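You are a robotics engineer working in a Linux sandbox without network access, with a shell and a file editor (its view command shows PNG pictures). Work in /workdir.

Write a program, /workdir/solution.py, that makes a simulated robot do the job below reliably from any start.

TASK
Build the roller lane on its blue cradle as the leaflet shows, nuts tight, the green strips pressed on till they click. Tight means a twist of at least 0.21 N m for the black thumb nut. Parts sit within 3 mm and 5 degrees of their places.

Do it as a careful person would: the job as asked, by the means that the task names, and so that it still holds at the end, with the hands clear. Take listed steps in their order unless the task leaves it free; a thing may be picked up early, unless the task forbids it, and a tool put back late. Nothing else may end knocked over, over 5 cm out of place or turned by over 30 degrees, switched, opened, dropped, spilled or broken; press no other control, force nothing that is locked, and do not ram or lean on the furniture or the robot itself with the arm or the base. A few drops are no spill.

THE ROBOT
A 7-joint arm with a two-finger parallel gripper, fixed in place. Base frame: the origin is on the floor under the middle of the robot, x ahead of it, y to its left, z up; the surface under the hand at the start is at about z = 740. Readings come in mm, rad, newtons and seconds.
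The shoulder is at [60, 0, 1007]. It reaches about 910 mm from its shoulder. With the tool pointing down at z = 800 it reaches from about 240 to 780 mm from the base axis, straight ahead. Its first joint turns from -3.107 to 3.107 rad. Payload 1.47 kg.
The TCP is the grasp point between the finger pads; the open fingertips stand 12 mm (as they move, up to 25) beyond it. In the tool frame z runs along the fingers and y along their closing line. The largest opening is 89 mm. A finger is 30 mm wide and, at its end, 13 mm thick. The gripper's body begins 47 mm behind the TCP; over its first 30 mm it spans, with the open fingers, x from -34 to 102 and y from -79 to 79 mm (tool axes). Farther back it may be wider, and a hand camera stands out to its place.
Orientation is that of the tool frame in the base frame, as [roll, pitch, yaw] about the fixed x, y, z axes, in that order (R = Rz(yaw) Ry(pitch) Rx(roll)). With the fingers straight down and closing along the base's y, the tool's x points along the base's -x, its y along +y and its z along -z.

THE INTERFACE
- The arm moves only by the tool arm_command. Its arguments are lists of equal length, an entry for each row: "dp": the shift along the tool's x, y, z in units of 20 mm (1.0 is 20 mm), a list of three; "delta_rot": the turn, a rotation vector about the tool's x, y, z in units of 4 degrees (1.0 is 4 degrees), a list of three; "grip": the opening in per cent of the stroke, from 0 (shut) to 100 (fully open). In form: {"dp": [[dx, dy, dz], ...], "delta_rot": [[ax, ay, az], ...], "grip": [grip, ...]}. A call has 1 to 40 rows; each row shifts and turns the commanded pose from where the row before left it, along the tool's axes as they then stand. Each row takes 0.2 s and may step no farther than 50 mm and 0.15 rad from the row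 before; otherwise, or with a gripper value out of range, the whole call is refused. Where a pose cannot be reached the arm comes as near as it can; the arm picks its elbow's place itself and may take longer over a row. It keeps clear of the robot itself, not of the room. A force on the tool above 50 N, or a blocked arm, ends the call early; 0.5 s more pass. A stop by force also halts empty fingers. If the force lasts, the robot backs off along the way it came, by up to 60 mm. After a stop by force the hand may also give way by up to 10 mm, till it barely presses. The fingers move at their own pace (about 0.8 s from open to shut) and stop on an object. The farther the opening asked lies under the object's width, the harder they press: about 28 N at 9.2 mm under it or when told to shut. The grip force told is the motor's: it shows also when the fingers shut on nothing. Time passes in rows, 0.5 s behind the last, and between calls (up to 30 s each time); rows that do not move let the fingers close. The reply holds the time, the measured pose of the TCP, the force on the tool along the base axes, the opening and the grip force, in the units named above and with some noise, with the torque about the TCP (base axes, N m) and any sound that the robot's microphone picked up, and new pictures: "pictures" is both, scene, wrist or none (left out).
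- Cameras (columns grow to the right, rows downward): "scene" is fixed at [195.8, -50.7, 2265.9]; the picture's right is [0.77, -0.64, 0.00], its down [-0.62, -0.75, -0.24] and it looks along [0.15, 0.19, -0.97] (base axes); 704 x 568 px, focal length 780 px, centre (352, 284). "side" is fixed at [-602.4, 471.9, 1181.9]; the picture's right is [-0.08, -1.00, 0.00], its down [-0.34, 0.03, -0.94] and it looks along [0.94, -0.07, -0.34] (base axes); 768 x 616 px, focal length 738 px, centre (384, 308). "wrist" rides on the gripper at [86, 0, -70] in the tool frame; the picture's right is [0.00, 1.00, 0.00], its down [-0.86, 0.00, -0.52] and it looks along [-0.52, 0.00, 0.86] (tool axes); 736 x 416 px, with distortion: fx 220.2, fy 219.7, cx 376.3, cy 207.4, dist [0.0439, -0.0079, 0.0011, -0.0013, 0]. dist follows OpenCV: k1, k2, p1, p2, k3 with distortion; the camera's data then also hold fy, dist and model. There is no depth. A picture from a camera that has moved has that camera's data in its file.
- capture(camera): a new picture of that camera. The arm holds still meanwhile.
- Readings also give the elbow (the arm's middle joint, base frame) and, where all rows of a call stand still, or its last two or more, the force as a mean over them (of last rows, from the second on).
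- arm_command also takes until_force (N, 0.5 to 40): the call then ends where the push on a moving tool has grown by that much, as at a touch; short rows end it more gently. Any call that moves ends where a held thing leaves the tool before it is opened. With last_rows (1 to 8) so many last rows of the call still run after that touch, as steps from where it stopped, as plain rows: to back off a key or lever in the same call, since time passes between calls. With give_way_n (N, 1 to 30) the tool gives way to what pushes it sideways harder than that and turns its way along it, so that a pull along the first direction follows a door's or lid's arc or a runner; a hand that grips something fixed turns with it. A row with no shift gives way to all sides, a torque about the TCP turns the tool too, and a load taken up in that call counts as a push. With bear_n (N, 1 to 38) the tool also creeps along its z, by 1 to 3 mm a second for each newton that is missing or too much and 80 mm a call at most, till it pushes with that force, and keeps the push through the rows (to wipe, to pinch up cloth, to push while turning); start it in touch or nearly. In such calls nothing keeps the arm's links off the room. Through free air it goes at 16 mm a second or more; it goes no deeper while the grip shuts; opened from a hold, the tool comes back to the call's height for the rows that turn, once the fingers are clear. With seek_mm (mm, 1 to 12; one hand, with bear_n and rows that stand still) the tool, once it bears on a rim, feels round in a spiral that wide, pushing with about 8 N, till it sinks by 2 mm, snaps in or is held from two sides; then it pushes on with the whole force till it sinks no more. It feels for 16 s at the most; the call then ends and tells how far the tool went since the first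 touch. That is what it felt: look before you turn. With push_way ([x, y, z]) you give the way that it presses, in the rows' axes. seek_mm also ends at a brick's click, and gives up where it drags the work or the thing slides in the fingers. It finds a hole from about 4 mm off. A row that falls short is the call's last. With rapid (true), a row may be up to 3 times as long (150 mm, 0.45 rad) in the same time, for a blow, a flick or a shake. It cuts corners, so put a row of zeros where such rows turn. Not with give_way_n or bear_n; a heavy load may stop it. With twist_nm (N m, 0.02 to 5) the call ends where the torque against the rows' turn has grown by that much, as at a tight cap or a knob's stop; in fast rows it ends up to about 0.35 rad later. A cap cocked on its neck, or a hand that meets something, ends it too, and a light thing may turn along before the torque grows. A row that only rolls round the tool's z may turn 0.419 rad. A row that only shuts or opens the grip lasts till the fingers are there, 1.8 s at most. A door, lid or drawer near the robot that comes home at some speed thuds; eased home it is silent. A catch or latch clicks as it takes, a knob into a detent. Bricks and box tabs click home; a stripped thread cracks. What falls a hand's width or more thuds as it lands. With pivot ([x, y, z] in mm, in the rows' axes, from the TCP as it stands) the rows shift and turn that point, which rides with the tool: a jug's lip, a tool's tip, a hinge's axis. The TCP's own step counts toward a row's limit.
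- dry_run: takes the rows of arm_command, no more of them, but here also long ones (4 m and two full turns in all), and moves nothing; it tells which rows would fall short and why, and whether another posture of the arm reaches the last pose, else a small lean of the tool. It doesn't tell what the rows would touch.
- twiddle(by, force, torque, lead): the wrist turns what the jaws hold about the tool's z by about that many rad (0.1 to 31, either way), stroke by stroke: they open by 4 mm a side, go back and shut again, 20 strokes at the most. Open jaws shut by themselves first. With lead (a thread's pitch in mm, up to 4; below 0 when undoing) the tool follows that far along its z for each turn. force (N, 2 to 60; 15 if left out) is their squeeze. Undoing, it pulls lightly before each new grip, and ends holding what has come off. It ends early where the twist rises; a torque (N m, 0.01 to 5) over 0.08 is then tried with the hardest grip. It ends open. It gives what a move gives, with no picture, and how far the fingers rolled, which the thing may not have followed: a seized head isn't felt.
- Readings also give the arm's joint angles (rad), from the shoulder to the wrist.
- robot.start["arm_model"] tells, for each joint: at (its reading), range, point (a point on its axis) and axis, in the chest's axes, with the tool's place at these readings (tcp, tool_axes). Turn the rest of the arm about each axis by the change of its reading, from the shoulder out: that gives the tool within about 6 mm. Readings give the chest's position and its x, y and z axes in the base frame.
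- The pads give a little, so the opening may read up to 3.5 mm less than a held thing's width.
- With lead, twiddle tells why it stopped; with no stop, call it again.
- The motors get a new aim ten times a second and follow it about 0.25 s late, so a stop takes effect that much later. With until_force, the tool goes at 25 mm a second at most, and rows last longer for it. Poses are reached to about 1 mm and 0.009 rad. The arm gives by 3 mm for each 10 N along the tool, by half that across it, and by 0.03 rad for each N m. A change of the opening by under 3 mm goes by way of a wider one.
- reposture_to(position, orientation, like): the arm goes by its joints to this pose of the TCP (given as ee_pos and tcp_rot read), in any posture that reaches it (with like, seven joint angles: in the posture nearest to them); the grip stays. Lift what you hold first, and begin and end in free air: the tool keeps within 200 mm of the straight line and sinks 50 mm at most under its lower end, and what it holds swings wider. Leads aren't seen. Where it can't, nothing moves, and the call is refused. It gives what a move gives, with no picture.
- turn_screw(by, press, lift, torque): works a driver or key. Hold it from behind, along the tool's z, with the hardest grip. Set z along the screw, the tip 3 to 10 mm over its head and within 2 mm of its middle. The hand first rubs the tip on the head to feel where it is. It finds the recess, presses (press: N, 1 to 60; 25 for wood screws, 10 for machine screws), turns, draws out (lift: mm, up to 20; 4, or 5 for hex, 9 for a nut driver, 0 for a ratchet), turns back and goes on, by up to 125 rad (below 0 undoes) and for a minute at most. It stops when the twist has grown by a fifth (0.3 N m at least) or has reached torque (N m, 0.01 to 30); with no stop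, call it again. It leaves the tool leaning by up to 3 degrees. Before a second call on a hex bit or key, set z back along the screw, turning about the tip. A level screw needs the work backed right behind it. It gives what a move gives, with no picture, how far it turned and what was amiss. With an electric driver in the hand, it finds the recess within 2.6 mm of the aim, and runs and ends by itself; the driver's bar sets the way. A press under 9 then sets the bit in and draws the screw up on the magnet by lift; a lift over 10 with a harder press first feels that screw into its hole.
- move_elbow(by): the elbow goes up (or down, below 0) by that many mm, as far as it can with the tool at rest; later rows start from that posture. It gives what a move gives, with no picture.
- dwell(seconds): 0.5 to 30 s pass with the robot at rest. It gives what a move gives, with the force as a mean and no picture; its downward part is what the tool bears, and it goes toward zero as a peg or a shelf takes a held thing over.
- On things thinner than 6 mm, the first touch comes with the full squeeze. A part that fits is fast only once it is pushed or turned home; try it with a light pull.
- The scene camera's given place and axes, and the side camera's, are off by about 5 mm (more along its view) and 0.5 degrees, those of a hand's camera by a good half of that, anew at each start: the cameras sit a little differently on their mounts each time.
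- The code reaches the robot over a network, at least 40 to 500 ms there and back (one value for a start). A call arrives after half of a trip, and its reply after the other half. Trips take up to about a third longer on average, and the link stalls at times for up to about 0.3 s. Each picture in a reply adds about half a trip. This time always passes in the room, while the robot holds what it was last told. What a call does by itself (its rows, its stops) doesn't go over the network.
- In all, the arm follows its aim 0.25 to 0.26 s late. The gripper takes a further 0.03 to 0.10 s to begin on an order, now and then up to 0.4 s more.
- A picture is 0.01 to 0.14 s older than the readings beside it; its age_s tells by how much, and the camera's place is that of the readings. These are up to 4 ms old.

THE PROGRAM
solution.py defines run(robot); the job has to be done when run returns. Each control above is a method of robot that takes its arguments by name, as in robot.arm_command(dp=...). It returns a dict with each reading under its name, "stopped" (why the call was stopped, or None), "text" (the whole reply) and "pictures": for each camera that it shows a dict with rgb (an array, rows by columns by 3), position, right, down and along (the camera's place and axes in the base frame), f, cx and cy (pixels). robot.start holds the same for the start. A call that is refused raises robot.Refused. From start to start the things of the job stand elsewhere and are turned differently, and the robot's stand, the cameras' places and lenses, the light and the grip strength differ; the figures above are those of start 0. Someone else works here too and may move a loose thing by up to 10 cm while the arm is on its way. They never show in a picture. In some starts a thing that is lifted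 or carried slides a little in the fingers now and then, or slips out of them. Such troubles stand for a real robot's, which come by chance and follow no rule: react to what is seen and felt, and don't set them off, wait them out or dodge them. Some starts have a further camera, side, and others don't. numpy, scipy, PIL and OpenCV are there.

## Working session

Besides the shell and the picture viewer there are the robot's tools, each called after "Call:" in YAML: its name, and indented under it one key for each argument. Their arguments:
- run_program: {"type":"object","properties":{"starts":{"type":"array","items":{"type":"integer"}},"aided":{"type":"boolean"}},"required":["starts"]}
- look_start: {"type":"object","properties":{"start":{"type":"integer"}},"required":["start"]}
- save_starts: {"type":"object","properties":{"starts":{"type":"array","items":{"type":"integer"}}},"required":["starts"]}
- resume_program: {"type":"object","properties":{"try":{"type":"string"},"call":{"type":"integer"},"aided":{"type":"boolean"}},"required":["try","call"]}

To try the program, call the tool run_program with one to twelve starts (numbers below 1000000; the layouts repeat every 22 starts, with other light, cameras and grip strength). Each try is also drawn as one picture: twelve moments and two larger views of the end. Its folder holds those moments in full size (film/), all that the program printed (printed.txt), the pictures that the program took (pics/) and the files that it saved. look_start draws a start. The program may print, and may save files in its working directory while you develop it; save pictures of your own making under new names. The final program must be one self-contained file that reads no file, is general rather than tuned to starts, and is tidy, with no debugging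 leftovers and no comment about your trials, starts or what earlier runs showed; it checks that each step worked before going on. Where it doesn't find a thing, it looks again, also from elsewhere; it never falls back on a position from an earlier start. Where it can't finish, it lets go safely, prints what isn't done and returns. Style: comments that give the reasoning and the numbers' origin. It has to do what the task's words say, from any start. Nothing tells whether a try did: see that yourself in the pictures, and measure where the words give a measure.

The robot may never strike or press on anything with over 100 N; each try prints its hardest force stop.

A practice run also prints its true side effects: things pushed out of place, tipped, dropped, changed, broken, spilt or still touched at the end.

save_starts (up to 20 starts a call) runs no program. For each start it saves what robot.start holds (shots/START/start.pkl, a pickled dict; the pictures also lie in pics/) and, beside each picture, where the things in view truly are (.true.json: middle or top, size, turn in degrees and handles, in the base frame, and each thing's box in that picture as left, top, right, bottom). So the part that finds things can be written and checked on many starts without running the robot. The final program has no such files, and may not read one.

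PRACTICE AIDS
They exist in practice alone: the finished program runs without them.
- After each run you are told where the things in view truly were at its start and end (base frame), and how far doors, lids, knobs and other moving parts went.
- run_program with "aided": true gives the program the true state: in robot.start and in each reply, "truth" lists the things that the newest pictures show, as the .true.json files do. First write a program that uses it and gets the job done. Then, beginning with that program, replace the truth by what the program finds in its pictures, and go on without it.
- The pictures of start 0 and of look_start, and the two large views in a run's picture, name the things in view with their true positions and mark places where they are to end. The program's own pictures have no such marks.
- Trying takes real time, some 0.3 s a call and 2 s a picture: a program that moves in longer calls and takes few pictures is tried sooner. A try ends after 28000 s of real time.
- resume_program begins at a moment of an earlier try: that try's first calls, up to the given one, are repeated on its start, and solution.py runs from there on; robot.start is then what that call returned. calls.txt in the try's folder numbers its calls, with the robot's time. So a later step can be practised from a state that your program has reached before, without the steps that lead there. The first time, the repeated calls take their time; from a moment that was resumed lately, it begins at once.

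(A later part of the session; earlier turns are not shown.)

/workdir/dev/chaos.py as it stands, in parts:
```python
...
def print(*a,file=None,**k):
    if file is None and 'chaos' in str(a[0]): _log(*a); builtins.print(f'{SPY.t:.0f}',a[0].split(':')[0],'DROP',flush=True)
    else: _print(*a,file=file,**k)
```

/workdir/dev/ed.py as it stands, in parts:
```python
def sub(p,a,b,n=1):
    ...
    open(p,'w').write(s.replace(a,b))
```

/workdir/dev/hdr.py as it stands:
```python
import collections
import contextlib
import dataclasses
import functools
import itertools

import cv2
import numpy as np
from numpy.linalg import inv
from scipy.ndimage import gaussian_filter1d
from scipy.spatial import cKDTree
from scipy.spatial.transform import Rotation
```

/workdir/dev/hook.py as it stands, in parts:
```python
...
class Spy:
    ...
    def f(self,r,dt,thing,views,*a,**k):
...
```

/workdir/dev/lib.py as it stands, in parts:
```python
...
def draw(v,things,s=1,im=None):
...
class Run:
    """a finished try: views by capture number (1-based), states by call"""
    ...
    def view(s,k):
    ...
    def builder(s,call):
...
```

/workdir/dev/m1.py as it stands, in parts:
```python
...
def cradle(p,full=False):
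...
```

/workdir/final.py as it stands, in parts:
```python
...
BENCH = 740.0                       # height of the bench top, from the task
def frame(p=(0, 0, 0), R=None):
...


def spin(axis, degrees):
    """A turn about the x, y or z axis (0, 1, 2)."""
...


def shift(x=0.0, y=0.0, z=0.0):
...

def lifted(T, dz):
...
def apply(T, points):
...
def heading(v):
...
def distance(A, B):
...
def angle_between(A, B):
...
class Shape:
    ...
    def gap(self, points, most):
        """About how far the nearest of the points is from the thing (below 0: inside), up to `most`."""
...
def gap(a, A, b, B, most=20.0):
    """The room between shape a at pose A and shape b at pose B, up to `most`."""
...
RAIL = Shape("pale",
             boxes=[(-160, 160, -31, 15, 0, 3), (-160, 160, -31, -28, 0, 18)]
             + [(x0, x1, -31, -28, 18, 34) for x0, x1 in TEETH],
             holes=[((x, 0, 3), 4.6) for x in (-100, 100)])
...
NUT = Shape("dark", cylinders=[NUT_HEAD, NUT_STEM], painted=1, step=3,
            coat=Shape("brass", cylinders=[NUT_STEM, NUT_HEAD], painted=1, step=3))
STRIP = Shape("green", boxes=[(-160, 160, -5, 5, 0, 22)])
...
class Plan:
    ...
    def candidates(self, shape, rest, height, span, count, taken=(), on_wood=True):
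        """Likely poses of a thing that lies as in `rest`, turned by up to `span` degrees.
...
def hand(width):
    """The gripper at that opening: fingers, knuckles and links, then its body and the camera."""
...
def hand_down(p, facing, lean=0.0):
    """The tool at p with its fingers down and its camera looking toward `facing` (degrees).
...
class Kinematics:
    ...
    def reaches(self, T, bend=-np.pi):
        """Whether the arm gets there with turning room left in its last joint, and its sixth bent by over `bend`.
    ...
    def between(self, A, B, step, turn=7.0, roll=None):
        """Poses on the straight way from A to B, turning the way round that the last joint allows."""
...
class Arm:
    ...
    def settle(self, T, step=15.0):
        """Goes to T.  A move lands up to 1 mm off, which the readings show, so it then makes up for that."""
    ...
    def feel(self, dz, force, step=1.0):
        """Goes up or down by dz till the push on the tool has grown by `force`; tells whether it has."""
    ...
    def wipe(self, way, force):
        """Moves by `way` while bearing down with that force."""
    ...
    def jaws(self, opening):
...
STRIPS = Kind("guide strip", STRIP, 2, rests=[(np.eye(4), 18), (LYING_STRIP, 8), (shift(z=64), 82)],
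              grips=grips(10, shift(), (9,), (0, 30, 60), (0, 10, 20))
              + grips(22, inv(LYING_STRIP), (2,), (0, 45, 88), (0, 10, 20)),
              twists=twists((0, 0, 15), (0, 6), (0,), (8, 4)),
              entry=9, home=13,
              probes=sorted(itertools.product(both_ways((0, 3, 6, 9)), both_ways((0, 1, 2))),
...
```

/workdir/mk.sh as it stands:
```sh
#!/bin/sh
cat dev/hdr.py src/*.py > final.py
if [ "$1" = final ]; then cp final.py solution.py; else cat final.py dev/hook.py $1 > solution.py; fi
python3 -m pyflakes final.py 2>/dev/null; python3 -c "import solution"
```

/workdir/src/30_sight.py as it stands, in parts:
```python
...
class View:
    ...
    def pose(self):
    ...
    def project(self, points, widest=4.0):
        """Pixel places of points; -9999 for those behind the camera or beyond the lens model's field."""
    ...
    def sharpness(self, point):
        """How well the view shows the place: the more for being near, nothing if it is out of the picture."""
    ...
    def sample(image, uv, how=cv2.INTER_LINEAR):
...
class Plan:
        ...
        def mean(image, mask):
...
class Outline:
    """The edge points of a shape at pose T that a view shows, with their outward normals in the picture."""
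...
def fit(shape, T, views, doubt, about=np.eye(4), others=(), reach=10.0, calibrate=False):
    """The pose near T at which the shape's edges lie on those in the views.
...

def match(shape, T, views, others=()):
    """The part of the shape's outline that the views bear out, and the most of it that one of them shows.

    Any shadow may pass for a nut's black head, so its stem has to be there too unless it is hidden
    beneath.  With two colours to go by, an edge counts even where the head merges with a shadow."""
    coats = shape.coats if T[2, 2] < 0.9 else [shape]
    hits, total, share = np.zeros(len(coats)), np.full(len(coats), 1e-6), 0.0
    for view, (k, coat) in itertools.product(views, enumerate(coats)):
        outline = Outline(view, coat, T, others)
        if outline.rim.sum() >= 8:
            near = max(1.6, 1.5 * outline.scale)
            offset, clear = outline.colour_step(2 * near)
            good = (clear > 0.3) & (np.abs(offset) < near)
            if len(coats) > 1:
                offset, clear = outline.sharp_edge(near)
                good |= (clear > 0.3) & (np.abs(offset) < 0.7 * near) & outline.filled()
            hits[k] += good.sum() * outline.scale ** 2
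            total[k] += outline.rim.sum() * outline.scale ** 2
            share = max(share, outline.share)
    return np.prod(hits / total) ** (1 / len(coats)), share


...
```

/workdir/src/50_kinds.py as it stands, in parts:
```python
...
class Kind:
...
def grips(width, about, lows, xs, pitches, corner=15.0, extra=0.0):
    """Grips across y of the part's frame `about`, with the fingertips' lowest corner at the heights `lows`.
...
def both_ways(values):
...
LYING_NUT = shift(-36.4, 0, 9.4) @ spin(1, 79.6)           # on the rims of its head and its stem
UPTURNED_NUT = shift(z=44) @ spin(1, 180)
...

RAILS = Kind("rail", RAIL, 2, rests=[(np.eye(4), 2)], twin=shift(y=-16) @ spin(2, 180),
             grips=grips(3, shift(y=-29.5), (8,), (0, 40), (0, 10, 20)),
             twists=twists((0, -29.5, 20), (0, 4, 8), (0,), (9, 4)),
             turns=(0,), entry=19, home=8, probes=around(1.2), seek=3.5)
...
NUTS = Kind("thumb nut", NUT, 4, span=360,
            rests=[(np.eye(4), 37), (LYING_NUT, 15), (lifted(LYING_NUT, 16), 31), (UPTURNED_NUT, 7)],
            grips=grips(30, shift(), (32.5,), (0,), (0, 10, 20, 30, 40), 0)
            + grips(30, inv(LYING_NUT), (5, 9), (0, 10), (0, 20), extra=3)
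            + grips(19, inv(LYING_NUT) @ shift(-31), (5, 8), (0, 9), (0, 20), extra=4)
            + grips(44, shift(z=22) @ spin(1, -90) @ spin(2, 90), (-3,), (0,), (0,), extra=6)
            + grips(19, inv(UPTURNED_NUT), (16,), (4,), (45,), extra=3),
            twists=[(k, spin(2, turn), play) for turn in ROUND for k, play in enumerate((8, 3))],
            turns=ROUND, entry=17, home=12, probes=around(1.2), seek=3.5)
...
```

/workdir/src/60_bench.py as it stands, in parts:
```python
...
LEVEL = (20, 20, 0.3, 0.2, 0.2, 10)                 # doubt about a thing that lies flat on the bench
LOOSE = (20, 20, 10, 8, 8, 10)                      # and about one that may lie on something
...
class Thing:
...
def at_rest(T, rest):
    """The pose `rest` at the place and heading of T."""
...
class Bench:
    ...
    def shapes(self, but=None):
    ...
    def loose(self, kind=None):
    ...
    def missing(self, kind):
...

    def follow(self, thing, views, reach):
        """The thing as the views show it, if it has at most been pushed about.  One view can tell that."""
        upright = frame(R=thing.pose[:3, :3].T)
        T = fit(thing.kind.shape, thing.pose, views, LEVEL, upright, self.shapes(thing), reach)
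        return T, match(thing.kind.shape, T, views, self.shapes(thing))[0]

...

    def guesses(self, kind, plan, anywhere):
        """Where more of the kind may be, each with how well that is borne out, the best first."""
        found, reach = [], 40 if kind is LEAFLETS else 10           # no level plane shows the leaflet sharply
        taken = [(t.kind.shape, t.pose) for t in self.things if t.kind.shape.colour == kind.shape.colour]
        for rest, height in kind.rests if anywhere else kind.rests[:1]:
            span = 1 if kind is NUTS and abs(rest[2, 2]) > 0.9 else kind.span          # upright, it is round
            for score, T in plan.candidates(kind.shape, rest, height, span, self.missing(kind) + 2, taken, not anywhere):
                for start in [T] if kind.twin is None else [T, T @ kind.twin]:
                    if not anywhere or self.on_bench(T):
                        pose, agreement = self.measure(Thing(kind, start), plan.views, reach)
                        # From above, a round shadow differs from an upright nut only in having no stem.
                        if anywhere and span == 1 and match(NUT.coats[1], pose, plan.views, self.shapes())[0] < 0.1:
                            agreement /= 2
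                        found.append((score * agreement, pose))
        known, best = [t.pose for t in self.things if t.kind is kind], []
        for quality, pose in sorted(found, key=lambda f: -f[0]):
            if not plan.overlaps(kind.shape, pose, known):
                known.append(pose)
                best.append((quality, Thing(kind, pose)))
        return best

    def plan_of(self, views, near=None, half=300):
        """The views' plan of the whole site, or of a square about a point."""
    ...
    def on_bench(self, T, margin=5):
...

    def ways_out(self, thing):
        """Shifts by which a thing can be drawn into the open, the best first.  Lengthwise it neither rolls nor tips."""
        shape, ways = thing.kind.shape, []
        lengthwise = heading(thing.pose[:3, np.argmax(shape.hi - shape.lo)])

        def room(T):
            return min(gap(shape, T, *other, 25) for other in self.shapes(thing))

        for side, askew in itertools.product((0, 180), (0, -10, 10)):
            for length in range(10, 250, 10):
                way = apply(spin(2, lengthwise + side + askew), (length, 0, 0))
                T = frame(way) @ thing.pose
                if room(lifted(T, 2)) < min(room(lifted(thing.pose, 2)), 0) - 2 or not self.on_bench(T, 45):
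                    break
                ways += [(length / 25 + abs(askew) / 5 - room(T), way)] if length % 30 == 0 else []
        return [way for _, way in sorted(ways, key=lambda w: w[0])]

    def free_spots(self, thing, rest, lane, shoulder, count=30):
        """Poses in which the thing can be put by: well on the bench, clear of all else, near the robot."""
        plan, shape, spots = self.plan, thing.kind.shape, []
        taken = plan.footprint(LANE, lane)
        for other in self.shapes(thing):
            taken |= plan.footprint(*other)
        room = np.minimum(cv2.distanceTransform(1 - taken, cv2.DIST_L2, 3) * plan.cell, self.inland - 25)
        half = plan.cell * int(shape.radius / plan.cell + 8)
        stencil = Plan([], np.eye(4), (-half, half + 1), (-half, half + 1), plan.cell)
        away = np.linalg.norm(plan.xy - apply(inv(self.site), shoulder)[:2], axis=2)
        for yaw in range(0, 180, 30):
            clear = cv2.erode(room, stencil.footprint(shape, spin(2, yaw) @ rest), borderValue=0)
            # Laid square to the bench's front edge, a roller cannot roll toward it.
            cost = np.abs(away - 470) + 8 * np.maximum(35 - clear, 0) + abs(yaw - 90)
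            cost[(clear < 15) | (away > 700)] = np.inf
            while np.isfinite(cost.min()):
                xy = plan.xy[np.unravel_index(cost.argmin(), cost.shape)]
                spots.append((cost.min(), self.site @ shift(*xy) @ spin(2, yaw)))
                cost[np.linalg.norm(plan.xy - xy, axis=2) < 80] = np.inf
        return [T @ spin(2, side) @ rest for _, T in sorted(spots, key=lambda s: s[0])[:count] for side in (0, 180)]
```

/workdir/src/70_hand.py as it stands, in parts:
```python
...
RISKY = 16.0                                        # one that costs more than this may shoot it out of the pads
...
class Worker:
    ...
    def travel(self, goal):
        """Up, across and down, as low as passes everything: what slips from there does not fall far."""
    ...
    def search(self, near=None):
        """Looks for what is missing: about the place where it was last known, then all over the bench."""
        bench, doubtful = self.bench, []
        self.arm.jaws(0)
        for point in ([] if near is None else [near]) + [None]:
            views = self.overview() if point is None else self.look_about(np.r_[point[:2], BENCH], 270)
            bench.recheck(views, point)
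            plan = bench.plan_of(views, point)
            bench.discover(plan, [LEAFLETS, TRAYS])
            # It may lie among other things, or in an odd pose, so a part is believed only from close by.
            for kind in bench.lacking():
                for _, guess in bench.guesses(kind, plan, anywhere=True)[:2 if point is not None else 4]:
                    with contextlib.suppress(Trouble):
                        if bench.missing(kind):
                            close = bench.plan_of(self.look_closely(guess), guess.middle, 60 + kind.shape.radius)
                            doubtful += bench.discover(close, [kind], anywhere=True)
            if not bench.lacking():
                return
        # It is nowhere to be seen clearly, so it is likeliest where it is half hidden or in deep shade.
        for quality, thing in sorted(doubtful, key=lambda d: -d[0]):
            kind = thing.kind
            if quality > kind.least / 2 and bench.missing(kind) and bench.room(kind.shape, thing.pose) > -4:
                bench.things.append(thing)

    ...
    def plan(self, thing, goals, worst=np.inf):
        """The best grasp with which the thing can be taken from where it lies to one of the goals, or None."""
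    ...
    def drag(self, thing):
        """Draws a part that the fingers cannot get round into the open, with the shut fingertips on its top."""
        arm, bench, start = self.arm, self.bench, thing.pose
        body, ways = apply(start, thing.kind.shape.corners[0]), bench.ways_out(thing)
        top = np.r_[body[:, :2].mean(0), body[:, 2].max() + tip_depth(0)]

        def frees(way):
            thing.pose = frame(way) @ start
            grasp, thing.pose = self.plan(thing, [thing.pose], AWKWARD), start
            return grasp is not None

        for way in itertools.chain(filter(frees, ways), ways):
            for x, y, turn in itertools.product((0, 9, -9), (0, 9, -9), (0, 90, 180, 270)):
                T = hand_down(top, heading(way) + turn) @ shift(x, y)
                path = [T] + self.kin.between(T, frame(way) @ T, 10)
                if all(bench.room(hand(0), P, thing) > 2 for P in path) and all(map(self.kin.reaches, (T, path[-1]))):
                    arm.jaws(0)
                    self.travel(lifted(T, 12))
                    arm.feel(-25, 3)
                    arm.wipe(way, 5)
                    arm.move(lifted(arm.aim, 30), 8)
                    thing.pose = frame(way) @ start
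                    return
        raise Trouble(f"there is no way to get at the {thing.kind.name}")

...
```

View /workdir/tmp/a.png

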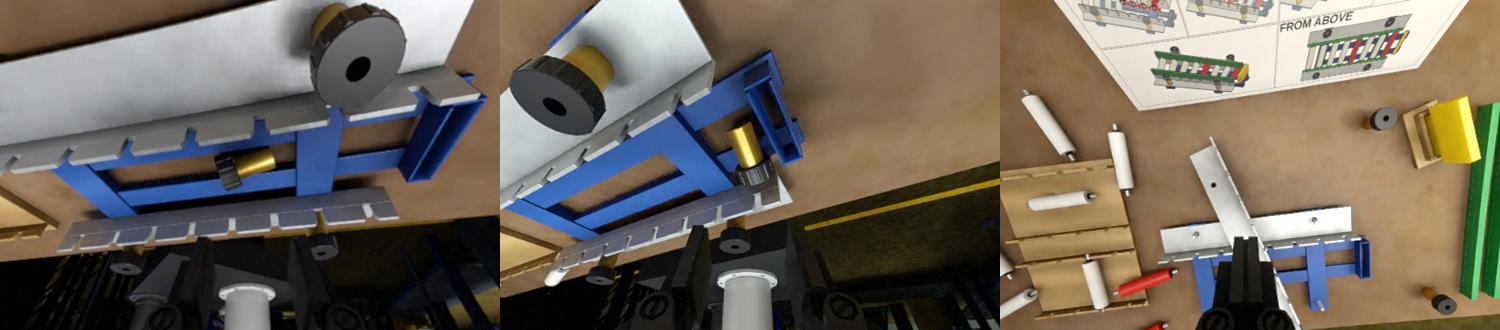

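```bash
cd /workdir; grep -n "white roller" runs/026_start232/log.txt | grep -v "follow\|measure" | sed 's/np.float64//g' | cut -c1-140 | head -12; grep -n "heard\|thud" runs/026_start232/moves.txt | cut -c1-260 | grep -v "twid" | head; awk '/STEP 12 /{f=1} f' runs/026_start232/log.txt | cut -c1-150 | head -5; echo; awk '/STEP 16 /{f=1} f' runs/026_start237/log.txt | grep -v "tray\|discover\|cradle\|follow" | sed 's/np.float64//g' | cut -c1-140 | head -36
```

```text
1:68 #28 p12 discover 11 False 29s missing {'white roller': 1}
12:       white roller [-310.3  257.8   11.3] y27.2 p-0.1 r0.0
13:       white roller [-408.7  152.5   11.7] y80.3 p0.0 r0.0
14:       white roller [-413.8  -81.5   11.4] y82.7 p0.1 r0.0
15:       white roller [-270.4  133.    20. ] y-0.7 p-0.7 r0.0
16:       white roller [-189.    -8.1   18.8] y165.1 p9.8 r0.3
24:117 #41 p18 discover 6 False 2s missing {'white roller': 1}
26:117 #41 p18 discover 6 False 0s missing {'white roller': 1}
27:117 #41 p18   guesses white roller [((0.53), '[-273.7   -7.    23.5] y90.5 p1.6 r-0.0'), ((0.21), '[-103.9  418.    37. ] y90.7 p-0.0 r-0
28:135 #47 p21   guesses white roller [((0.58), '[-272.8   -8.1   22.8] y89.9 p0.3 r-0.0'), ((0.08), '[-238.4  -43.7   28. ] y175.1 p1.1 r-0
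30:       white roller [-272.8   -8.1   22.8] y89.9 p0.3 r-0.0
33:135 #47 p21 PICK white roller [-189.    -8.1   18.8] y165.1 p9.8 r0.3
424:831.9 #424 arm_ n=4  p=[559.6, 89.0, 827.7] F=[-0.9, 0.0, -0.1] M=[-0.01, 0.01, 0.02] w=35.5 q3=-0.05 q7=0.43 ['heard: thud']
2053 #1119 p310 ==== STEP 12 white roller
2053 #1119 p310 PICK white roller [-81.  436.4   8.2] y90.6 p0.1 r0.3
2064 #1125 p312   follow 2 white roller [-81.4 437.5   8.2] y90.8 p0.1 r0.3 m0.49 moved 1.2  no truth
2064 #1125 p312   measure 2 white roller [-81.4 437.5   8.2] y90.8 p0.1 r0.3 m0.49 moved 1.2  no truth
2064 #1125 p312   plan white roller None 1.0s

1601 #932 p207 ==== STEP 16 guide strip
1601 #932 p207 PICK guide strip [480.7 121.8   0.9] y86.7 p0.0 r-0.1
1611 #940 p210   measure 3 guide strip [480.5 121.8   1.1] y86.7 p-0.0 r-0.0 m0.99 moved 0.3  err[0.2 0.4 0.2] yaw -0.3 tilt 0 
1617 #944 p211   measure 4 guide strip [480.7 121.6   1.1] y86.7 p0.0 r-0.0 m0.99 moved 0.3  err[-0.1  0.2  0.2] yaw -0.2 tilt 0 
1626 #951 p211   feel False [480.7 122.3  21.7] y86.6 p-0.0 r-0.0 F [-0.6, 0.5, 0.6] M [0.04, -0.01, 0.01]
      1631.5 #953 arm_ n=12  p=[550.5, 136.8, 867.7] F=[0.1, -0.7, 0.1] M=[0.02, 0.02, 0.04] w=20.0 q3=0.34 q7=-1.07 ['heard: thud']
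1633 #954 p211 ######## CHAOS guide strip [275.5  49.5  94.5] y126.5 p0.0 r-0.1
Part 16 (guide strip): a move ended early (chaos guide strip).
1637 #957 p211 SEARCH [550.1 135.6 886.5]
1648 #964 p214   guesses guide strip [((0.23), '[452.4 -12.5   0.9] y94.3 p-0.1 r-0.1'), ((0.09), '[131.5  42.9  60.7] y-0.0 p-0.4 r5.5'), (
1661 #970 p217   guesses guide strip [((0.42), '[448.8  36.5   1. ] y94.2 p-0.0 r-0.0')]
       guide strip [448.8  36.5   1. ] y94.2 p-0.0 r-0.0
1672 #976 p220 ==== STEP 16 guide strip
1672 #976 p220 PICK guide strip [448.8  36.5   1. ] y94.2 p-0.0 r-0.0
1684 #984 p223   measure 3 guide strip [448.1  44.8   0.9] y94.2 p-0.1 r-0.1 m0.77 moved 8.4  no truth
1690 #988 p224   measure 4 guide strip [448.1  46.3   0.9] y94.2 p-0.0 r-0.0 m0.75 moved 1.5  no truth
1699 #995 p224   feel False [447.6  46.1  20. ] y94.1 p-0.0 r0.0 F [-0.3, 0.2, -0.7] M [-0.04, 0.05, -0.03]
1709 #999 p224   feel False [  2.4 -48.9  67.1] y179.8 p0.1 r0.0 F [-1.0, 0.0, -1.0] M [-0.03, -0.01, 0.01]
1716 #1002 p225   feel True [  1.2 -49.3  43.7] y179.8 p0.1 r0.0 F [-0.2, -0.2, -1.1] M [-0.04, 0.0, 0.11]
1718 #1003 p225   feel False [  1.5 -48.3  50.8] y179.8 p0.1 r0.0 F [-0.3, -0.5, 0.6] M [-0.03, -0.05, 0.0]
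1728 #1009 p225   feel True [  1.7 -49.9  44. ] y179.9 p0.1 r-0.0 F [-0.1, 0.6, 1.0] M [0.03, 0.0, 0.03]
1730 #1010 p225   feel False [  2.2 -50.6  50.2] y179.8 p0.1 r0.1 F [0.4, 0.7, -1.4] M [-0.02, -0.04, 0.01]
1737 #1013 p225   feel True [  1.8 -49.3  44.1] y179.9 p0.1 r0.4 F [-1.6, -1.8, 1.4] M [-0.02, 0.1, -0.04]
1739 #1014 p225   feel False [  2.  -48.8  50.5] y179.9 p0.1 r-0.1 F [-0.3, 0.2, -0.6] M [-0.04, -0.03, -0.01]
1748 #1018 p225   feel True [ -0.8 -49.8  44. ] y179.9 p0.1 r-0.1 F [0.2, 0.2, -0.2] M [-0.06, -0.02, -0.02]
1750 #1019 p225   feel False [ -0.6 -49.6  49.3] y179.9 p-0.1 r-0.1 F [-0.5, 0.1, -0.4] M [-0.01, -0.02, -0.01]
1760 #1025 p225   feel True [  5.6 -49.7  44.1] y179.9 p0.1 r-0.1 F [1.3, 0.2, 0.0] M [-0.03, -0.1, 0.05]
1762 #1026 p225   feel False [  5.  -50.9  49.8] y179.9 p-0.1 r-0.1 F [-0.1, 0.3, -0.9] M [-0.01, -0.03, 0.04]
1771 #1032 p225   feel True [  2.5 -51.7  50.3] y179.9 p-0.1 r-0.1 F [0.4, 0.1, 0.0] M [0.01, -0.04, 0.0]
1773 #1033 p225   feel False [  1.8 -52.   56.8] y179.9 p-0.1 r-0.1 F [0.7, 0.0, -0.7] M [0.0, -0.01, 0.0]
1779 #1036 p225   feel True [  2.  -47.1  49.9] y179.9 p-0.1 r-0.1 F [0.4, -0.5, 0.5] M [-0.14, -0.16, 0.04]
1782 #1037 p225   feel False [  1.9 -47.6  56.9] y179.9 p-0.1 r-0.1 F [0.1, -0.3, -0.7] M [-0.06, -0.02, 0.0]
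1789 #1040 p225   feel True [ -1.2 -49.7  43.9] y179.9 p0.1 r-0.1 F [0.3, 0.3, 0.8] M [-0.15, -0.2, -0.08]
1791 #1041 p225   feel True [ -0.5 -49.5  47.1] y179.9 p0.1 r-0.3 F [2.8, 1.7, -0.8] M [0.04, -0.05, 0.05]
1802 #1049 p228   measure 3 guide strip [ -8.8 -50.7  45. ] y180.0 p-0.0 r2.5 m0.71 moved 11.2  no truth
1809 #1055 p231   measure 3 guide strip [-16.3 -50.9  44.6] y180.0 p-0.0 r2.2 m0.73 moved 7.5  no truth
```

```bash
cd /workdir; export OMP_NUM_THREADS=1 OPENBLAS_NUM_THREADS=1; sed -n 33,46p runs/026_start232/log.txt | grep "PUT\|feel" | cut -c1-120; grep -n "^8[0-3][0-9] \|GONE\|CHAOS" runs/026_start232/log.txt | grep -v "tray\|discover\|guesses" | cut -c1-150 | head -20; cat > tmp/v.py <<'EOF'
exec(open('dev/lib.py').read())
R=Run('026_start237'); w=R.builder(976); s=w.bench.loose(STRIPS)[0]
cv2.imwrite('tmp/a.png',np.hstack([draw(R.view(k),[(STRIP,s.pose)])[:,130:630] for k in (221,222,223)]))
EOF
python3 tmp/v.py
```

```text
163 #64 p25   feel False [-190.1   -8.8   39.2] y164.9 p10.7 r0.4 F [0.6, -0.6, -1.5] M [-0.02, 0.01, -0.02]
163 #64 p25 PUT DOWN [225. -55.  11.] y60.0 p0.0 r-0.0
171 #67 p25   feel False [224.5 -54.9  31.3] y60.0 p0.1 r-0.0 F [-0.2, -1.0, -0.2] M [0.01, -0.02, 0.0]
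178 #72 p26   feel True [224.1 -53.5  12.4] y60.0 p0.2 r-0.0 F [-0.7, -1.2, 1.0] M [0.05, -0.02, 0.0]
89:499 #234 p54 ######## CHAOS thumb nut [142.1  98.4  49.6] y-119.8 p-0.0 r0.2
154:805 #405 p126 PICK thumb nut [261.1 -34.2  -0.3] y-0.1 p-0.0 r0.0
155:817 #413 p129   measure 3 thumb nut [262.  -32.3  -0.3] y-0.2 p-0.0 r0.0 m0.56 moved 2.1  err[ 5.9 -6.6 -2.1] yaw 31.9 tilt 35 
156:821 #416 p130   follow 1 thumb nut [262.  -32.9  -0.3] y-0.2 p-0.0 r0.0 m0.83 moved 0.6  err[ 5.9 -7.3 -2. ] yaw 31.9 tilt 35 
157:821 #416 p130   measure 4 thumb nut [260.9 -34.   -0.3] y-0.3 p-0.0 r0.0 m0.55 moved 2.0  err[ 4.9 -8.3 -2. ] yaw 31.8 tilt 35 
160:832 #424 p130 SEARCH [559.9  91.8 762. ]
163:840 #431 p133 GONE [('white roller', '[246.  -69.   10.7] y51.0 p0.0 r0.0')]
233:1216 #655 p202 ######## CHAOS thumb nut [266.5 -77.5  49.3] y149.4 p-79.7 r-0.1
280:1516 #812 p243 ######## CHAOS thumb nut [164.2 130.8  80.9] y-40.3 p-64.4 r0.0
```

View /workdir/tmp/a.png

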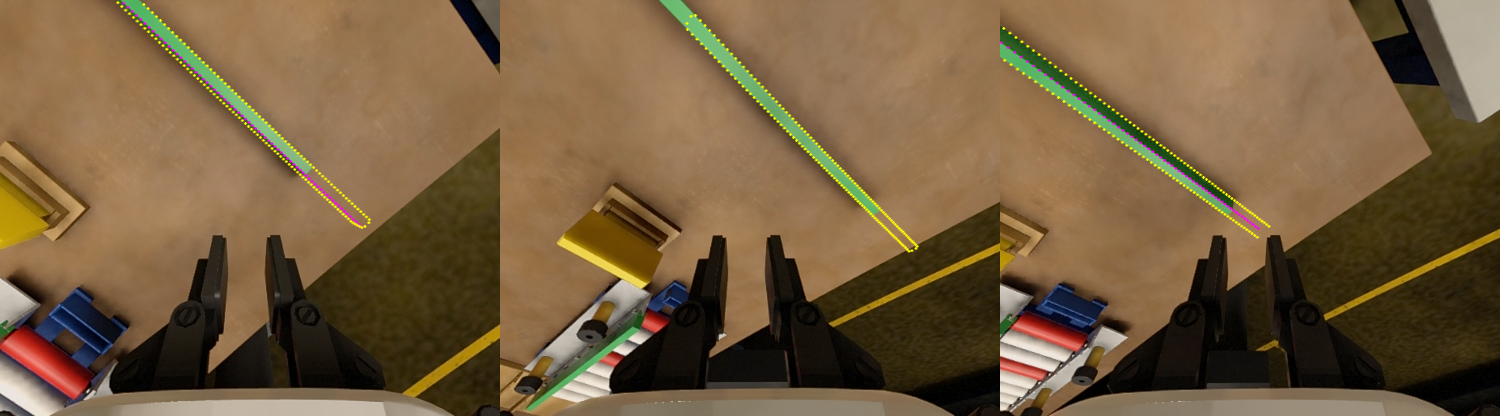

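```bash
cd /workdir; export OMP_NUM_THREADS=1 OPENBLAS_NUM_THREADS=1; cat > tmp/e.py <<'EOF'
exec(open('dev/ed.py').read())
sub('src/30_sight.py','''def match(shape, T, views, others=()):''','''def slid(shape, T, views):
    """T moved lengthwise, by up to 120 mm, till the shape covers most of its colour.  Its long edges cannot tell that."""
    steps, size = np.arange(-120, 121, 2.0), np.ptp(shape.corners[0][:, 0])
    xs = np.arange(-120 - size / 2, 121 + size / 2, 2.0)
    line, votes = apply(T, shape.corners[0].mean(0) + xs[:, None] * (1, 0, 0)), np.zeros(len(xs))
    for view in views:
        uv = view.project(line)[None]
        votes += ((view.sample(view.maps[shape.colour], uv) / 255 - 0.5) * (view.sample(view.open, uv) > 250))[0]
    cover = np.convolve(votes, np.ones(len(xs) - len(steps) + 1), "valid")
    return T @ shift(steps[np.argmax(cover - 0.02 * np.abs(steps))])


def match(shape, T, views, others=()):''')
a=open('src/60_bench.py').read(); i=a.index('    def follow(self, thing, views, reach):'); j=a.index('    def guesses(')
a=a[:i]+'''    def refit(self, thing, views, doubt, about, reach):
        """The thing's pose as the views show it, and how well they bear that out."""
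        shape, others = thing.kind.shape, self.shapes(thing)
        poses = [fit(shape, thing.pose, views, doubt, about, others, reach)]
        if thing.kind in (RAILS, STRIPS):
            moved = slid(shape, poses[0], views)
            poses += [fit(shape, moved, views, doubt, about, others, reach)] if distance(moved, poses[0]) > 7 else []
        return max(((T, match(shape, T, views, others)[0]) for T in poses), key=lambda found: found[1])

    def follow(self, thing, views, reach):
        """Fits a thing that has at most been pushed about.  One view can tell that."""
        return self.refit(thing, views, LEVEL, frame(R=thing.pose[:3, :3].T), reach)

    def measure(self, thing, views, reach=10.0):
        """Fits a thing that may also have been raised or tipped."""
        shape, others = thing.kind.shape, self.shapes(thing)
        views = sorted(views, key=lambda v: -v.sharpness(thing.middle))[:4]
        # Its height shows only from two sides.  From one, a shaded flank would pass for a smaller, farther thing.
        if sum(Outline(view, shape, thing.pose, others).share > 0.35 for view in views) < 2:
            return self.follow(thing, views, reach)
        T, agreement = self.refit(thing, views, LOOSE, np.eye(4), reach)
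        # Lying flat is by far the likeliest, and a fit that takes it for granted is the more exact.
        for rest, _ in thing.kind.rests:
            level = at_rest(T, rest)
            if distance(level, T) < 2.5 and angle_between(level, T) < min(7, 400 / shape.radius):     # or 7 mm at its ends
                T = fit(shape, level, views, LEVEL, inv(rest), others, 0)
                return T, match(shape, T, views, others)[0]
        return T, agreement

'''+a[j:]
i=a.index('    def ways_out(self, thing):'); j=a.index('    def free_spots(')
a=a[:i]+'''    def ways_out(self, thing):
        """Shifts that bring a thing into the open, the best first, each with the stroke of a finger on its top.

        Lengthwise it slides along with the finger.  Sideways a round thing rolls, and goes half as far."""
        shape, ways = thing.kind.shape, []
        lengthwise = heading(thing.pose[:3, np.argmax(shape.hi - shape.lo)])

        def room(T, lift):
            return min(gap(shape, lifted(T, lift), *other, 25) for other in self.shapes(thing))

        for turn in (0, 180, -10, 10, 170, 190) + ((90, 270) if shape.cylinders else ()):
            rolls = turn in (90, 270)
            for length in (4, 8, 12) if rolls else range(15, 250, 15):
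                way = apply(spin(2, lengthwise + turn), (length, 0, 0))
                T = frame(way) @ thing.pose
                if room(T, 2) < min(room(thing.pose, 2), 0) - 2 or not self.on_bench(T, 45):
                    break
                ways.append((length / 25 + 2 * bool(turn % 90) - room(T, 9), way, way * (1 + rolls)))
        return [way[1:] for way in sorted(ways, key=lambda way: way[0])]

'''+a[j:]
open('src/60_bench.py','w').write(a)
sub('src/60_bench.py','''                        if anywhere and span == 1 and match(NUT.coats[1], pose, plan.views, self.shapes())[0] < 0.1:
''','''                        if anywhere and span == 1 and pose[2, 3] < BENCH + 15 \\
                                and match(NUT.coats[1], pose, plan.views, self.shapes())[0] < 0.1:
''')
sub('src/60_bench.py','''* plan.cell, self.inland - 25)''','''* plan.cell, self.inland / 2.5)''')
sub('src/70_hand.py','''        def frees(way):
            thing.pose = frame(way) @ start
''','''        def frees(way):
            thing.pose = frame(way[0]) @ start
''')
sub('src/70_hand.py','''        for way in itertools.chain(filter(frees, ways), ways):
            for x, y, turn in itertools.product((0, 9, -9), (0, 9, -9), (0, 90, 180, 270)):
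                T = hand_down(top, heading(way) + turn) @ shift(x, y)
                path = [T] + self.kin.between(T, frame(way) @ T, 10)
                if all(bench.room(hand(0), P, thing) > 2 for P in path) and all(map(self.kin.reaches, (T, path[-1]))):
                    arm.jaws(0)
                    self.travel(lifted(T, 12))
                    arm.feel(-25, 3)
                    arm.wipe(way, 5)
''','''        for way, stroke in itertools.chain(filter(frees, ways), ways):
            for x, y, turn in itertools.product(both_ways((0, 5, 9)), both_ways((0, 5, 9)), (0, 90, 180, 270)):
                T = hand_down(top, heading(way) + turn) @ shift(x, y)
                path = [T] + self.kin.between(T, frame(stroke) @ T, 10)
                # What rolls must stay under the fingertips, which together measure 30 by 26 mm.
                if (np.abs(apply(inv(path[-1]), top + way)[:2]) < (14, 12)).all() \\
                        and all(bench.room(hand(0), P, thing) > 1.5 for P in path) \\
                        and self.kin.reaches(T) and self.kin.reaches(path[-1]):
                    arm.jaws(0)
                    self.travel(lifted(T, 15))
                    arm.settle(lifted(T, 12))
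                    arm.feel(-25, 3)
                    arm.wipe(stroke, 5)
''')
sub('src/70_hand.py','''            kind = thing.kind
            if quality > kind.least / 2 and bench.missing(kind) and bench.room(kind.shape, thing.pose) > -4:
''','''            if quality > thing.kind.least / 2 and bench.missing(thing.kind) and self.plan(thing, [thing.pose], RISKY):
''')
sub('src/50_kinds.py','''RAILS = Kind("rail", RAIL, 2, rests=[(np.eye(4), 2)], twin''','''RAILS = Kind("rail", RAIL, 2, rests=[(shift(z=z), z + 2) for z in (0, 16, 34, 50)], twin''')
sub('src/50_kinds.py','''rests=[(np.eye(4), 37), (LYING_NUT, 15), (lifted(LYING_NUT, 16), 31), (UPTURNED_NUT, 7)],''','''rests=[(np.eye(4), 37), (shift(z=26.4), 63), (LYING_NUT, 15), (lifted(LYING_NUT, 16), 31),
                   (UPTURNED_NUT, 7)],''')
sub('src/50_kinds.py','''            + grips(30, inv(LYING_NUT), (5, 9), (0, 10), (0, 20), extra=3)
            + grips(19, inv(LYING_NUT) @ shift(-31), (5, 8), (0, 9), (0, 20), extra=4)
            + grips(44, shift(z=22) @ spin(1, -90) @ spin(2, 90), (-3,), (0,), (0,), extra=6)
''','''            + grips(30, inv(LYING_NUT), (5, 9, 11.5, 14), (0, 6, 12), (0, 10, 20), extra=3)
            + grips(19, inv(LYING_NUT) @ shift(-31), (5, 8, 10.5), (0, 5, 10), (0, 10, 20), extra=4)
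            + grips(44, shift(z=22) @ spin(1, -90) @ spin(2, 90), (-5, -1, 3), (0, 5, 10), (0,), extra=5)
''')
sub('src/50_kinds.py','''for k, play in enumerate((8, 3))]''','''for k, play in enumerate((8, 3, 1.5))]''')
EOF
python3 tmp/e.py; ./mk.sh; cat > dev/n43.py <<'EOF'
exec(open('dev/lib.py').read())
from unittest.mock import MagicMock
def rel(b,T):
    D=inv(b.site)@T; return f"{D[:3,3].round(0)} x{D[:3,0].round(2)}"
def calls(R): return sorted(int(f.split('_')[-1][:-4]) for f in glob.glob(R.d+'/state*'))
R=Run('026_start237'); w=R.builder(976); b=w.bench; s=b.loose(STRIPS)[0]
T,a=b.measure(s,[R.view(k) for k in (221,222,223)]); print(rel(b,T),a)
T,a=b.follow(s,[R.view(224)],15); print(rel(b,T),a)
for name,cs in (('026_start231',(531,586,643,700)),('026_start233',(530,))):
    R=Run(name)
    for c in cs:
        c=min(calls(R),key=lambda x:abs(x-c)); w=R.builder(c); b=w.bench
        if not b.loose(NUTS): continue
        n=b.loose(NUTS)[0]; t=time.time(); g=w.plan(n,b.free_spots(n,LYING_NUT,w.cradle.pose,w.kin.shoulder),RISKY)
        print(name,c,rel(b,n.pose),g and (g.cost,g.width,g.opening),round(time.time()-t))
        if not g:
            w.arm=MagicMock(); w.arm.aim=np.eye(4); w.travel=lambda T:None; w.drag(n); print(w.arm.wipe.call_args[0][0]@b.site[:3,:3],time.time()-t)
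R=Run('026_start236'); w=R.builder(calls(R)[-1]); b=w.bench
L=open(R.d+'/log.txt').read().split('\n'); import re
k0=[int(re.search(r' p(\d+)',l).group(1)) for l in L if 'CHAOS' in l][-1]
V=[R.view(k) for k in range(k0+1,k0+4)]
for q,t in b.guesses(RAILS,b.plan_of(V,apply(b.site,(0,100,0))),True)[:3]: print(q,rel(b,t.pose),t.middle,(inv(b.site)@t.pose)[2,:3])
EOF
python3 dev/n43.py 2>&1 | sed 's/np.float64//g'
```

```text
[443. 115.   1.] x[-0.07  1.   -0.  ] 0.9896871771342064
[443. 115.   1.] x[-0.07  1.    0.  ] 0.9999999963462441
026_start231 531 [64. -2. 12.] x[-0.21 -0.03 -0.98] ((9.286586295065785), 30, 46) 2
026_start231 586 [69. -3. 15.] x[-0.12 -0.03 -0.99] ((10.509609393841995), 30, 36) 5
026_start231 662 [76. -2. 15.] x[-0.13 -0.   -0.99] ((9.899130622614427), 30, 46) 5
026_start231 698 [46. -3. 15.] x[-0.13  0.   -0.99] ((7.712328548719367), 44, 60) 2
026_start233 522 [147.  -3.  11.] x[-0.05 -0.34 -0.94] None 2
[-15.93   1.47   0.02] 2.8812553882598877
0.11086822385338677 [-0.  5. 54.] x[-0.38  0.92  0.12] [403.82 223.43 811.49] [0.12 0.   0.99]
0.01853540752476812 [143. -32.  54.] x[-0.95 -0.31  0.06] [477.34 107.76 811.3 ] [ 0.06 -0.01  1.  ]
0.018374506589148826 [ -6. -46.   8.] x[-0.94  0.34  0.04] [363.94 198.75 765.13] [ 0.04 -0.05  1.  ]
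```

```bash
cd /workdir; export OMP_NUM_THREADS=1 OPENBLAS_NUM_THREADS=1; cat > dev/n44.py <<'EOF'
exec(open('dev/lib.py').read())
import re
def rel(b,T):
    D=inv(b.site)@T; return f"{D[:3,3].round(0)} x{D[:3,0].round(2)} roll {D[2,1]:.2f} mid {apply(T,RAIL.middle).round(0)}"
def calls(R): return sorted(int(f.split('_')[-1][:-4]) for f in glob.glob(R.d+'/state*'))
R=Run('026_start236'); w=R.builder(calls(R)[-1]); b=w.bench
L=open(R.d+'/log.txt').read().split('\n')
k0=[int(re.search(r' p(\d+)',l).group(1)) for l in L if 'CHAOS' in l][-1]
print([l for l in L if 'CHAOS' in l][-1]); print([re.sub('np.float64','',l)[:130] for l in L if 'guesses' in l][2:6])
for ks in (range(k0+1,k0+4),range(len(R.meta)-8,len(R.meta))):
  V=[R.view(k) for k in ks]; plan=b.plan_of(V,apply(b.site,(0,100,0)))
  taken=[(t.kind.shape,t.pose) for t in b.things if t.kind.shape.colour=='pale']
  for rest,h in RAILS.rests:
    for s,T in plan.candidates(RAIL,rest,h,180,2,taken,False):
        for S in (T,T@RAILS.twin):
            P,a=b.measure(Thing(RAILS,S),V); print(h,round(s,2),rel(b,S)[:32],'->',rel(b,P),round(a,2))
V=[R.view(k) for k in range(k0+1,k0+4)]
g=b.guesses(RAILS,b.plan_of(V,apply(b.site,(0,100,0))),True)[0][1]
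cv2.imwrite('tmp/a.png',np.hstack([draw(v,[(RAIL,g.pose)])[:,130:630] for v in V]))
EOF
python3 dev/n44.py 2>&1 | sed 's/np.float64//g' | cut -c1-560
```

```text
192 #96 p32 ######## CHAOS rail [-25.9  15.5  78.5] y124.6 p-0.0 r-0.2
["202 #106 p35   guesses rail [((0.07), '[18.2 22.3  2.4] y-68.9 p-1.7 r11.2'), ((0.03), '[-31.9 -10.  -10.3] y149.7 p-5.2 r-8.7'), ", "211 #112 p38   guesses rail [((0.09), '[ 8.7 22.5  5.3] y-71.5 p1.2 r3.7'), ((0.03), '[ 45.6 -94.8  -0.3] y-139.6 p0.0 r-0.1'), ((", "220 #118 p41   guesses rail [((0.02), '[ -3.9 -44.   -0.2] y115.5 p0.1 r0.1'), ((0.02), '[ 66.2 -36.9  -5.4] y-130.4 p1.2 r-0.3')]", "240 #130 p47   guesses rail [((0.08), '[-25.2  63.3   6. ] y108.8 p-0.6 r6.7')]"]
2 0.35 [ 0. 19.  0.] x[-0.36  0.93  0.  -> [-0. 25.  1.] x[-0.38  0.93  0.02] roll 0.05 mid [420. 239. 758.] 0.15
2 0.35 [15. 25.  0.] x[ 0.36 -0.93 -0.  -> [18. 23.  4.] x[ 0.36 -0.93 -0.01] roll 0.20 mid [413. 233. 759.] 0.21
2 0.26 [ 81. -74.   0.] x[-0.78  0.63 - -> [-14. -10. -14.] x[-0.79  0.61 -0.02] roll -0.03 mid [385. 229. 743.] 0.05
2 0.26 [ 91. -62.   0.] x[ 0.78 -0.63   -> [18.  1.  0.] x[ 0.75 -0.67 -0.04] roll -0.04 mid [400. 211. 758.] 0.04
18 0.38 [ 0. 16. 16.] x[-0.36  0.93  0.  -> [-1. 20. 20.] x[-0.37  0.93  0.04] roll 0.01 mid [415. 236. 777.] 0.17
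18 0.38 [15. 22. 16.] x[ 0.36 -0.93 -0.  -> [12. 23. 21.] x[ 0.38 -0.93 -0.04] roll 0.14 mid [409. 236. 777.] 0.14
18 0.27 [ 72. -74.  16.] x[-0.74  0.67   -> [ 7. -7. 25.] x[-0.76  0.64 -0.06] roll -0.04 mid [401. 216. 783.] 0.04
18 0.27 [ 83. -62.  16.] x[ 0.74 -0.67 - -> [22. -9. 26.] x[ 0.74 -0.67 -0.  ] roll 0.00 mid [395. 203. 783.] 0.07
36 0.41 [ 0. 13. 34.] x[-0.36  0.93  0.  -> [-10.  33.  43.] x[-0.36  0.93 -0.09] roll 0.05 mid [419. 252. 800.] 0.26
36 0.41 [15. 19. 34.] x[ 0.36 -0.93 -0.  -> [14. 13. 38.] x[ 0.32 -0.95 -0.  ] roll -0.00 mid [406. 228. 795.] 0.08
36 0.23 [-15. -47.  34.] x[-0.95  0.31   -> [-24. -46.  34.] x[-0.94  0.33 -0.07] roll -0.04 mid [351. 213. 791.] 0.04
36 0.23 [-10. -32.  34.] x[ 0.95 -0.31 - -> [ -1. -36.  43.] x[ 0.95 -0.32  0.03] roll -0.01 mid [360. 197. 800.] 0.05
52 0.42 [ 0. 10. 50.] x[-0.36  0.93  0.  -> [-0.  5. 54.] x[-0.38  0.92  0.12] roll 0.00 mid [404. 223. 811.] 0.26
52 0.42 [15. 16. 50.] x[ 0.36 -0.93 -0.  -> [-14.  75.  38.] x[ 0.19 -0.98 -0.05] roll -0.13 mid [432. 290. 796.] 0.17
52 0.23 [-48. -32.  50.] x[-0.95  0.31   -> [-52. -25.  51.] x[-0.95  0.3   0.06] roll 0.14 mid [349. 248. 807.] 0.06
52 0.23 [-43. -17.  50.] x[ 0.95 -0.31 - -> [-51. -18.  44.] x[ 0.95 -0.32 -0.02] roll -0.17 mid [341. 245. 802.] 0.06
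2 0.41 [-24.  67.   0.] x[-0.31  0.95   -> [-21.  65.  10.] x[-0.34  0.94 -0.03] roll 0.13 mid [434. 281. 766.] 0.13
2 0.41 [-9. 72.  0.] x[ 0.31 -0.95 -0.  -> [-2. 69. 15.] x[ 0.33 -0.94  0.04] roll 0.20 mid [432. 281. 770.] 0.24
2 0.33 [ 75. -77.   0.] x[-0.74  0.67   -> [ 16. -16. -12.] x[-0.72  0.69 -0.  ] roll -0.10 mid [400. 203. 746.] 0.09
2 0.33 [ 86. -65.   0.] x[ 0.74 -0.67 - -> [17. -1. -6.] x[ 0.78 -0.63 -0.07] roll -0.03 mid [398. 210. 752.] 0.11
18 0.43 [-21.  61.  16.] x[-0.31  0.95   -> [-25.  68.  47.] x[-0.32  0.91 -0.26] roll 0.09 mid [435. 290. 803.] 0.79
18 0.43 [-6. 66. 16.] x[ 0.31 -0.95 -0.  -> [-1. 71. 32.] x[ 0.33 -0.93  0.18] roll 0.26 mid [434. 283. 786.] 0.31
18 0.32 [ 69. -74.  16.] x[-0.71  0.71 - -> [ 19. -26.  18.] x[-0.62  0.78  0.07] roll 0.01 mid [397. 191. 775.] 0.08
18 0.32 [ 80. -63.  16.] x[ 0.71 -0.71   -> [ 29. -10.  17.] x[ 0.72 -0.69  0.08] roll -0.02 mid [401. 198. 774.] 0.08
36 0.47 [-21.  61.  34.] x[-0.31  0.95   -> [-25.  68.  47.] x[-0.32  0.91 -0.26] roll 0.09 mid [435. 290. 803.] 0.79
36 0.47 [-6. 66. 34.] x[ 0.31 -0.95 -0.  -> [-1. 72. 44.] x[ 0.34 -0.94  0.07] roll 0.30 mid [433. 282. 798.] 0.28
36 0.31 [ 66. -74.  34.] x[-0.71  0.71 - -> [ 11. -19.  38.] x[-0.66  0.75 -0.04] roll -0.06 mid [395. 204. 795.] 0.06
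36 0.31 [ 77. -63.  34.] x[ 0.71 -0.71   -> [ 70. -62.  27.] x[ 0.65 -0.76 -0.08] roll -0.00 mid [392. 130. 785.] 0.08
52 0.51 [-18.  55.  50.] x[-0.31  0.95   -> [-25.  68.  47.] x[-0.32  0.91 -0.26] roll 0.09 mid [435. 290. 803.] 0.79
52 0.51 [-3. 60. 50.] x[ 0.31 -0.95 -0.  -> [ 0. 64. 56.] x[ 0.34 -0.94  0.09] roll 0.26 mid [429. 276. 810.] 0.33
52 0.3 [ 57. -68.  50.] x[-0.71  0.71 - -> [ 56. -72.  49.] x[-0.65  0.76  0.05] roll -0.05 mid [390. 133. 807.] 0.06
52 0.3 [ 68. -57.  50.] x[ 0.71 -0.71   -> [ 24. -12.  43.] x[ 0.69 -0.72 -0.01] roll 0.04 mid [394. 199. 800.] 0.08
```

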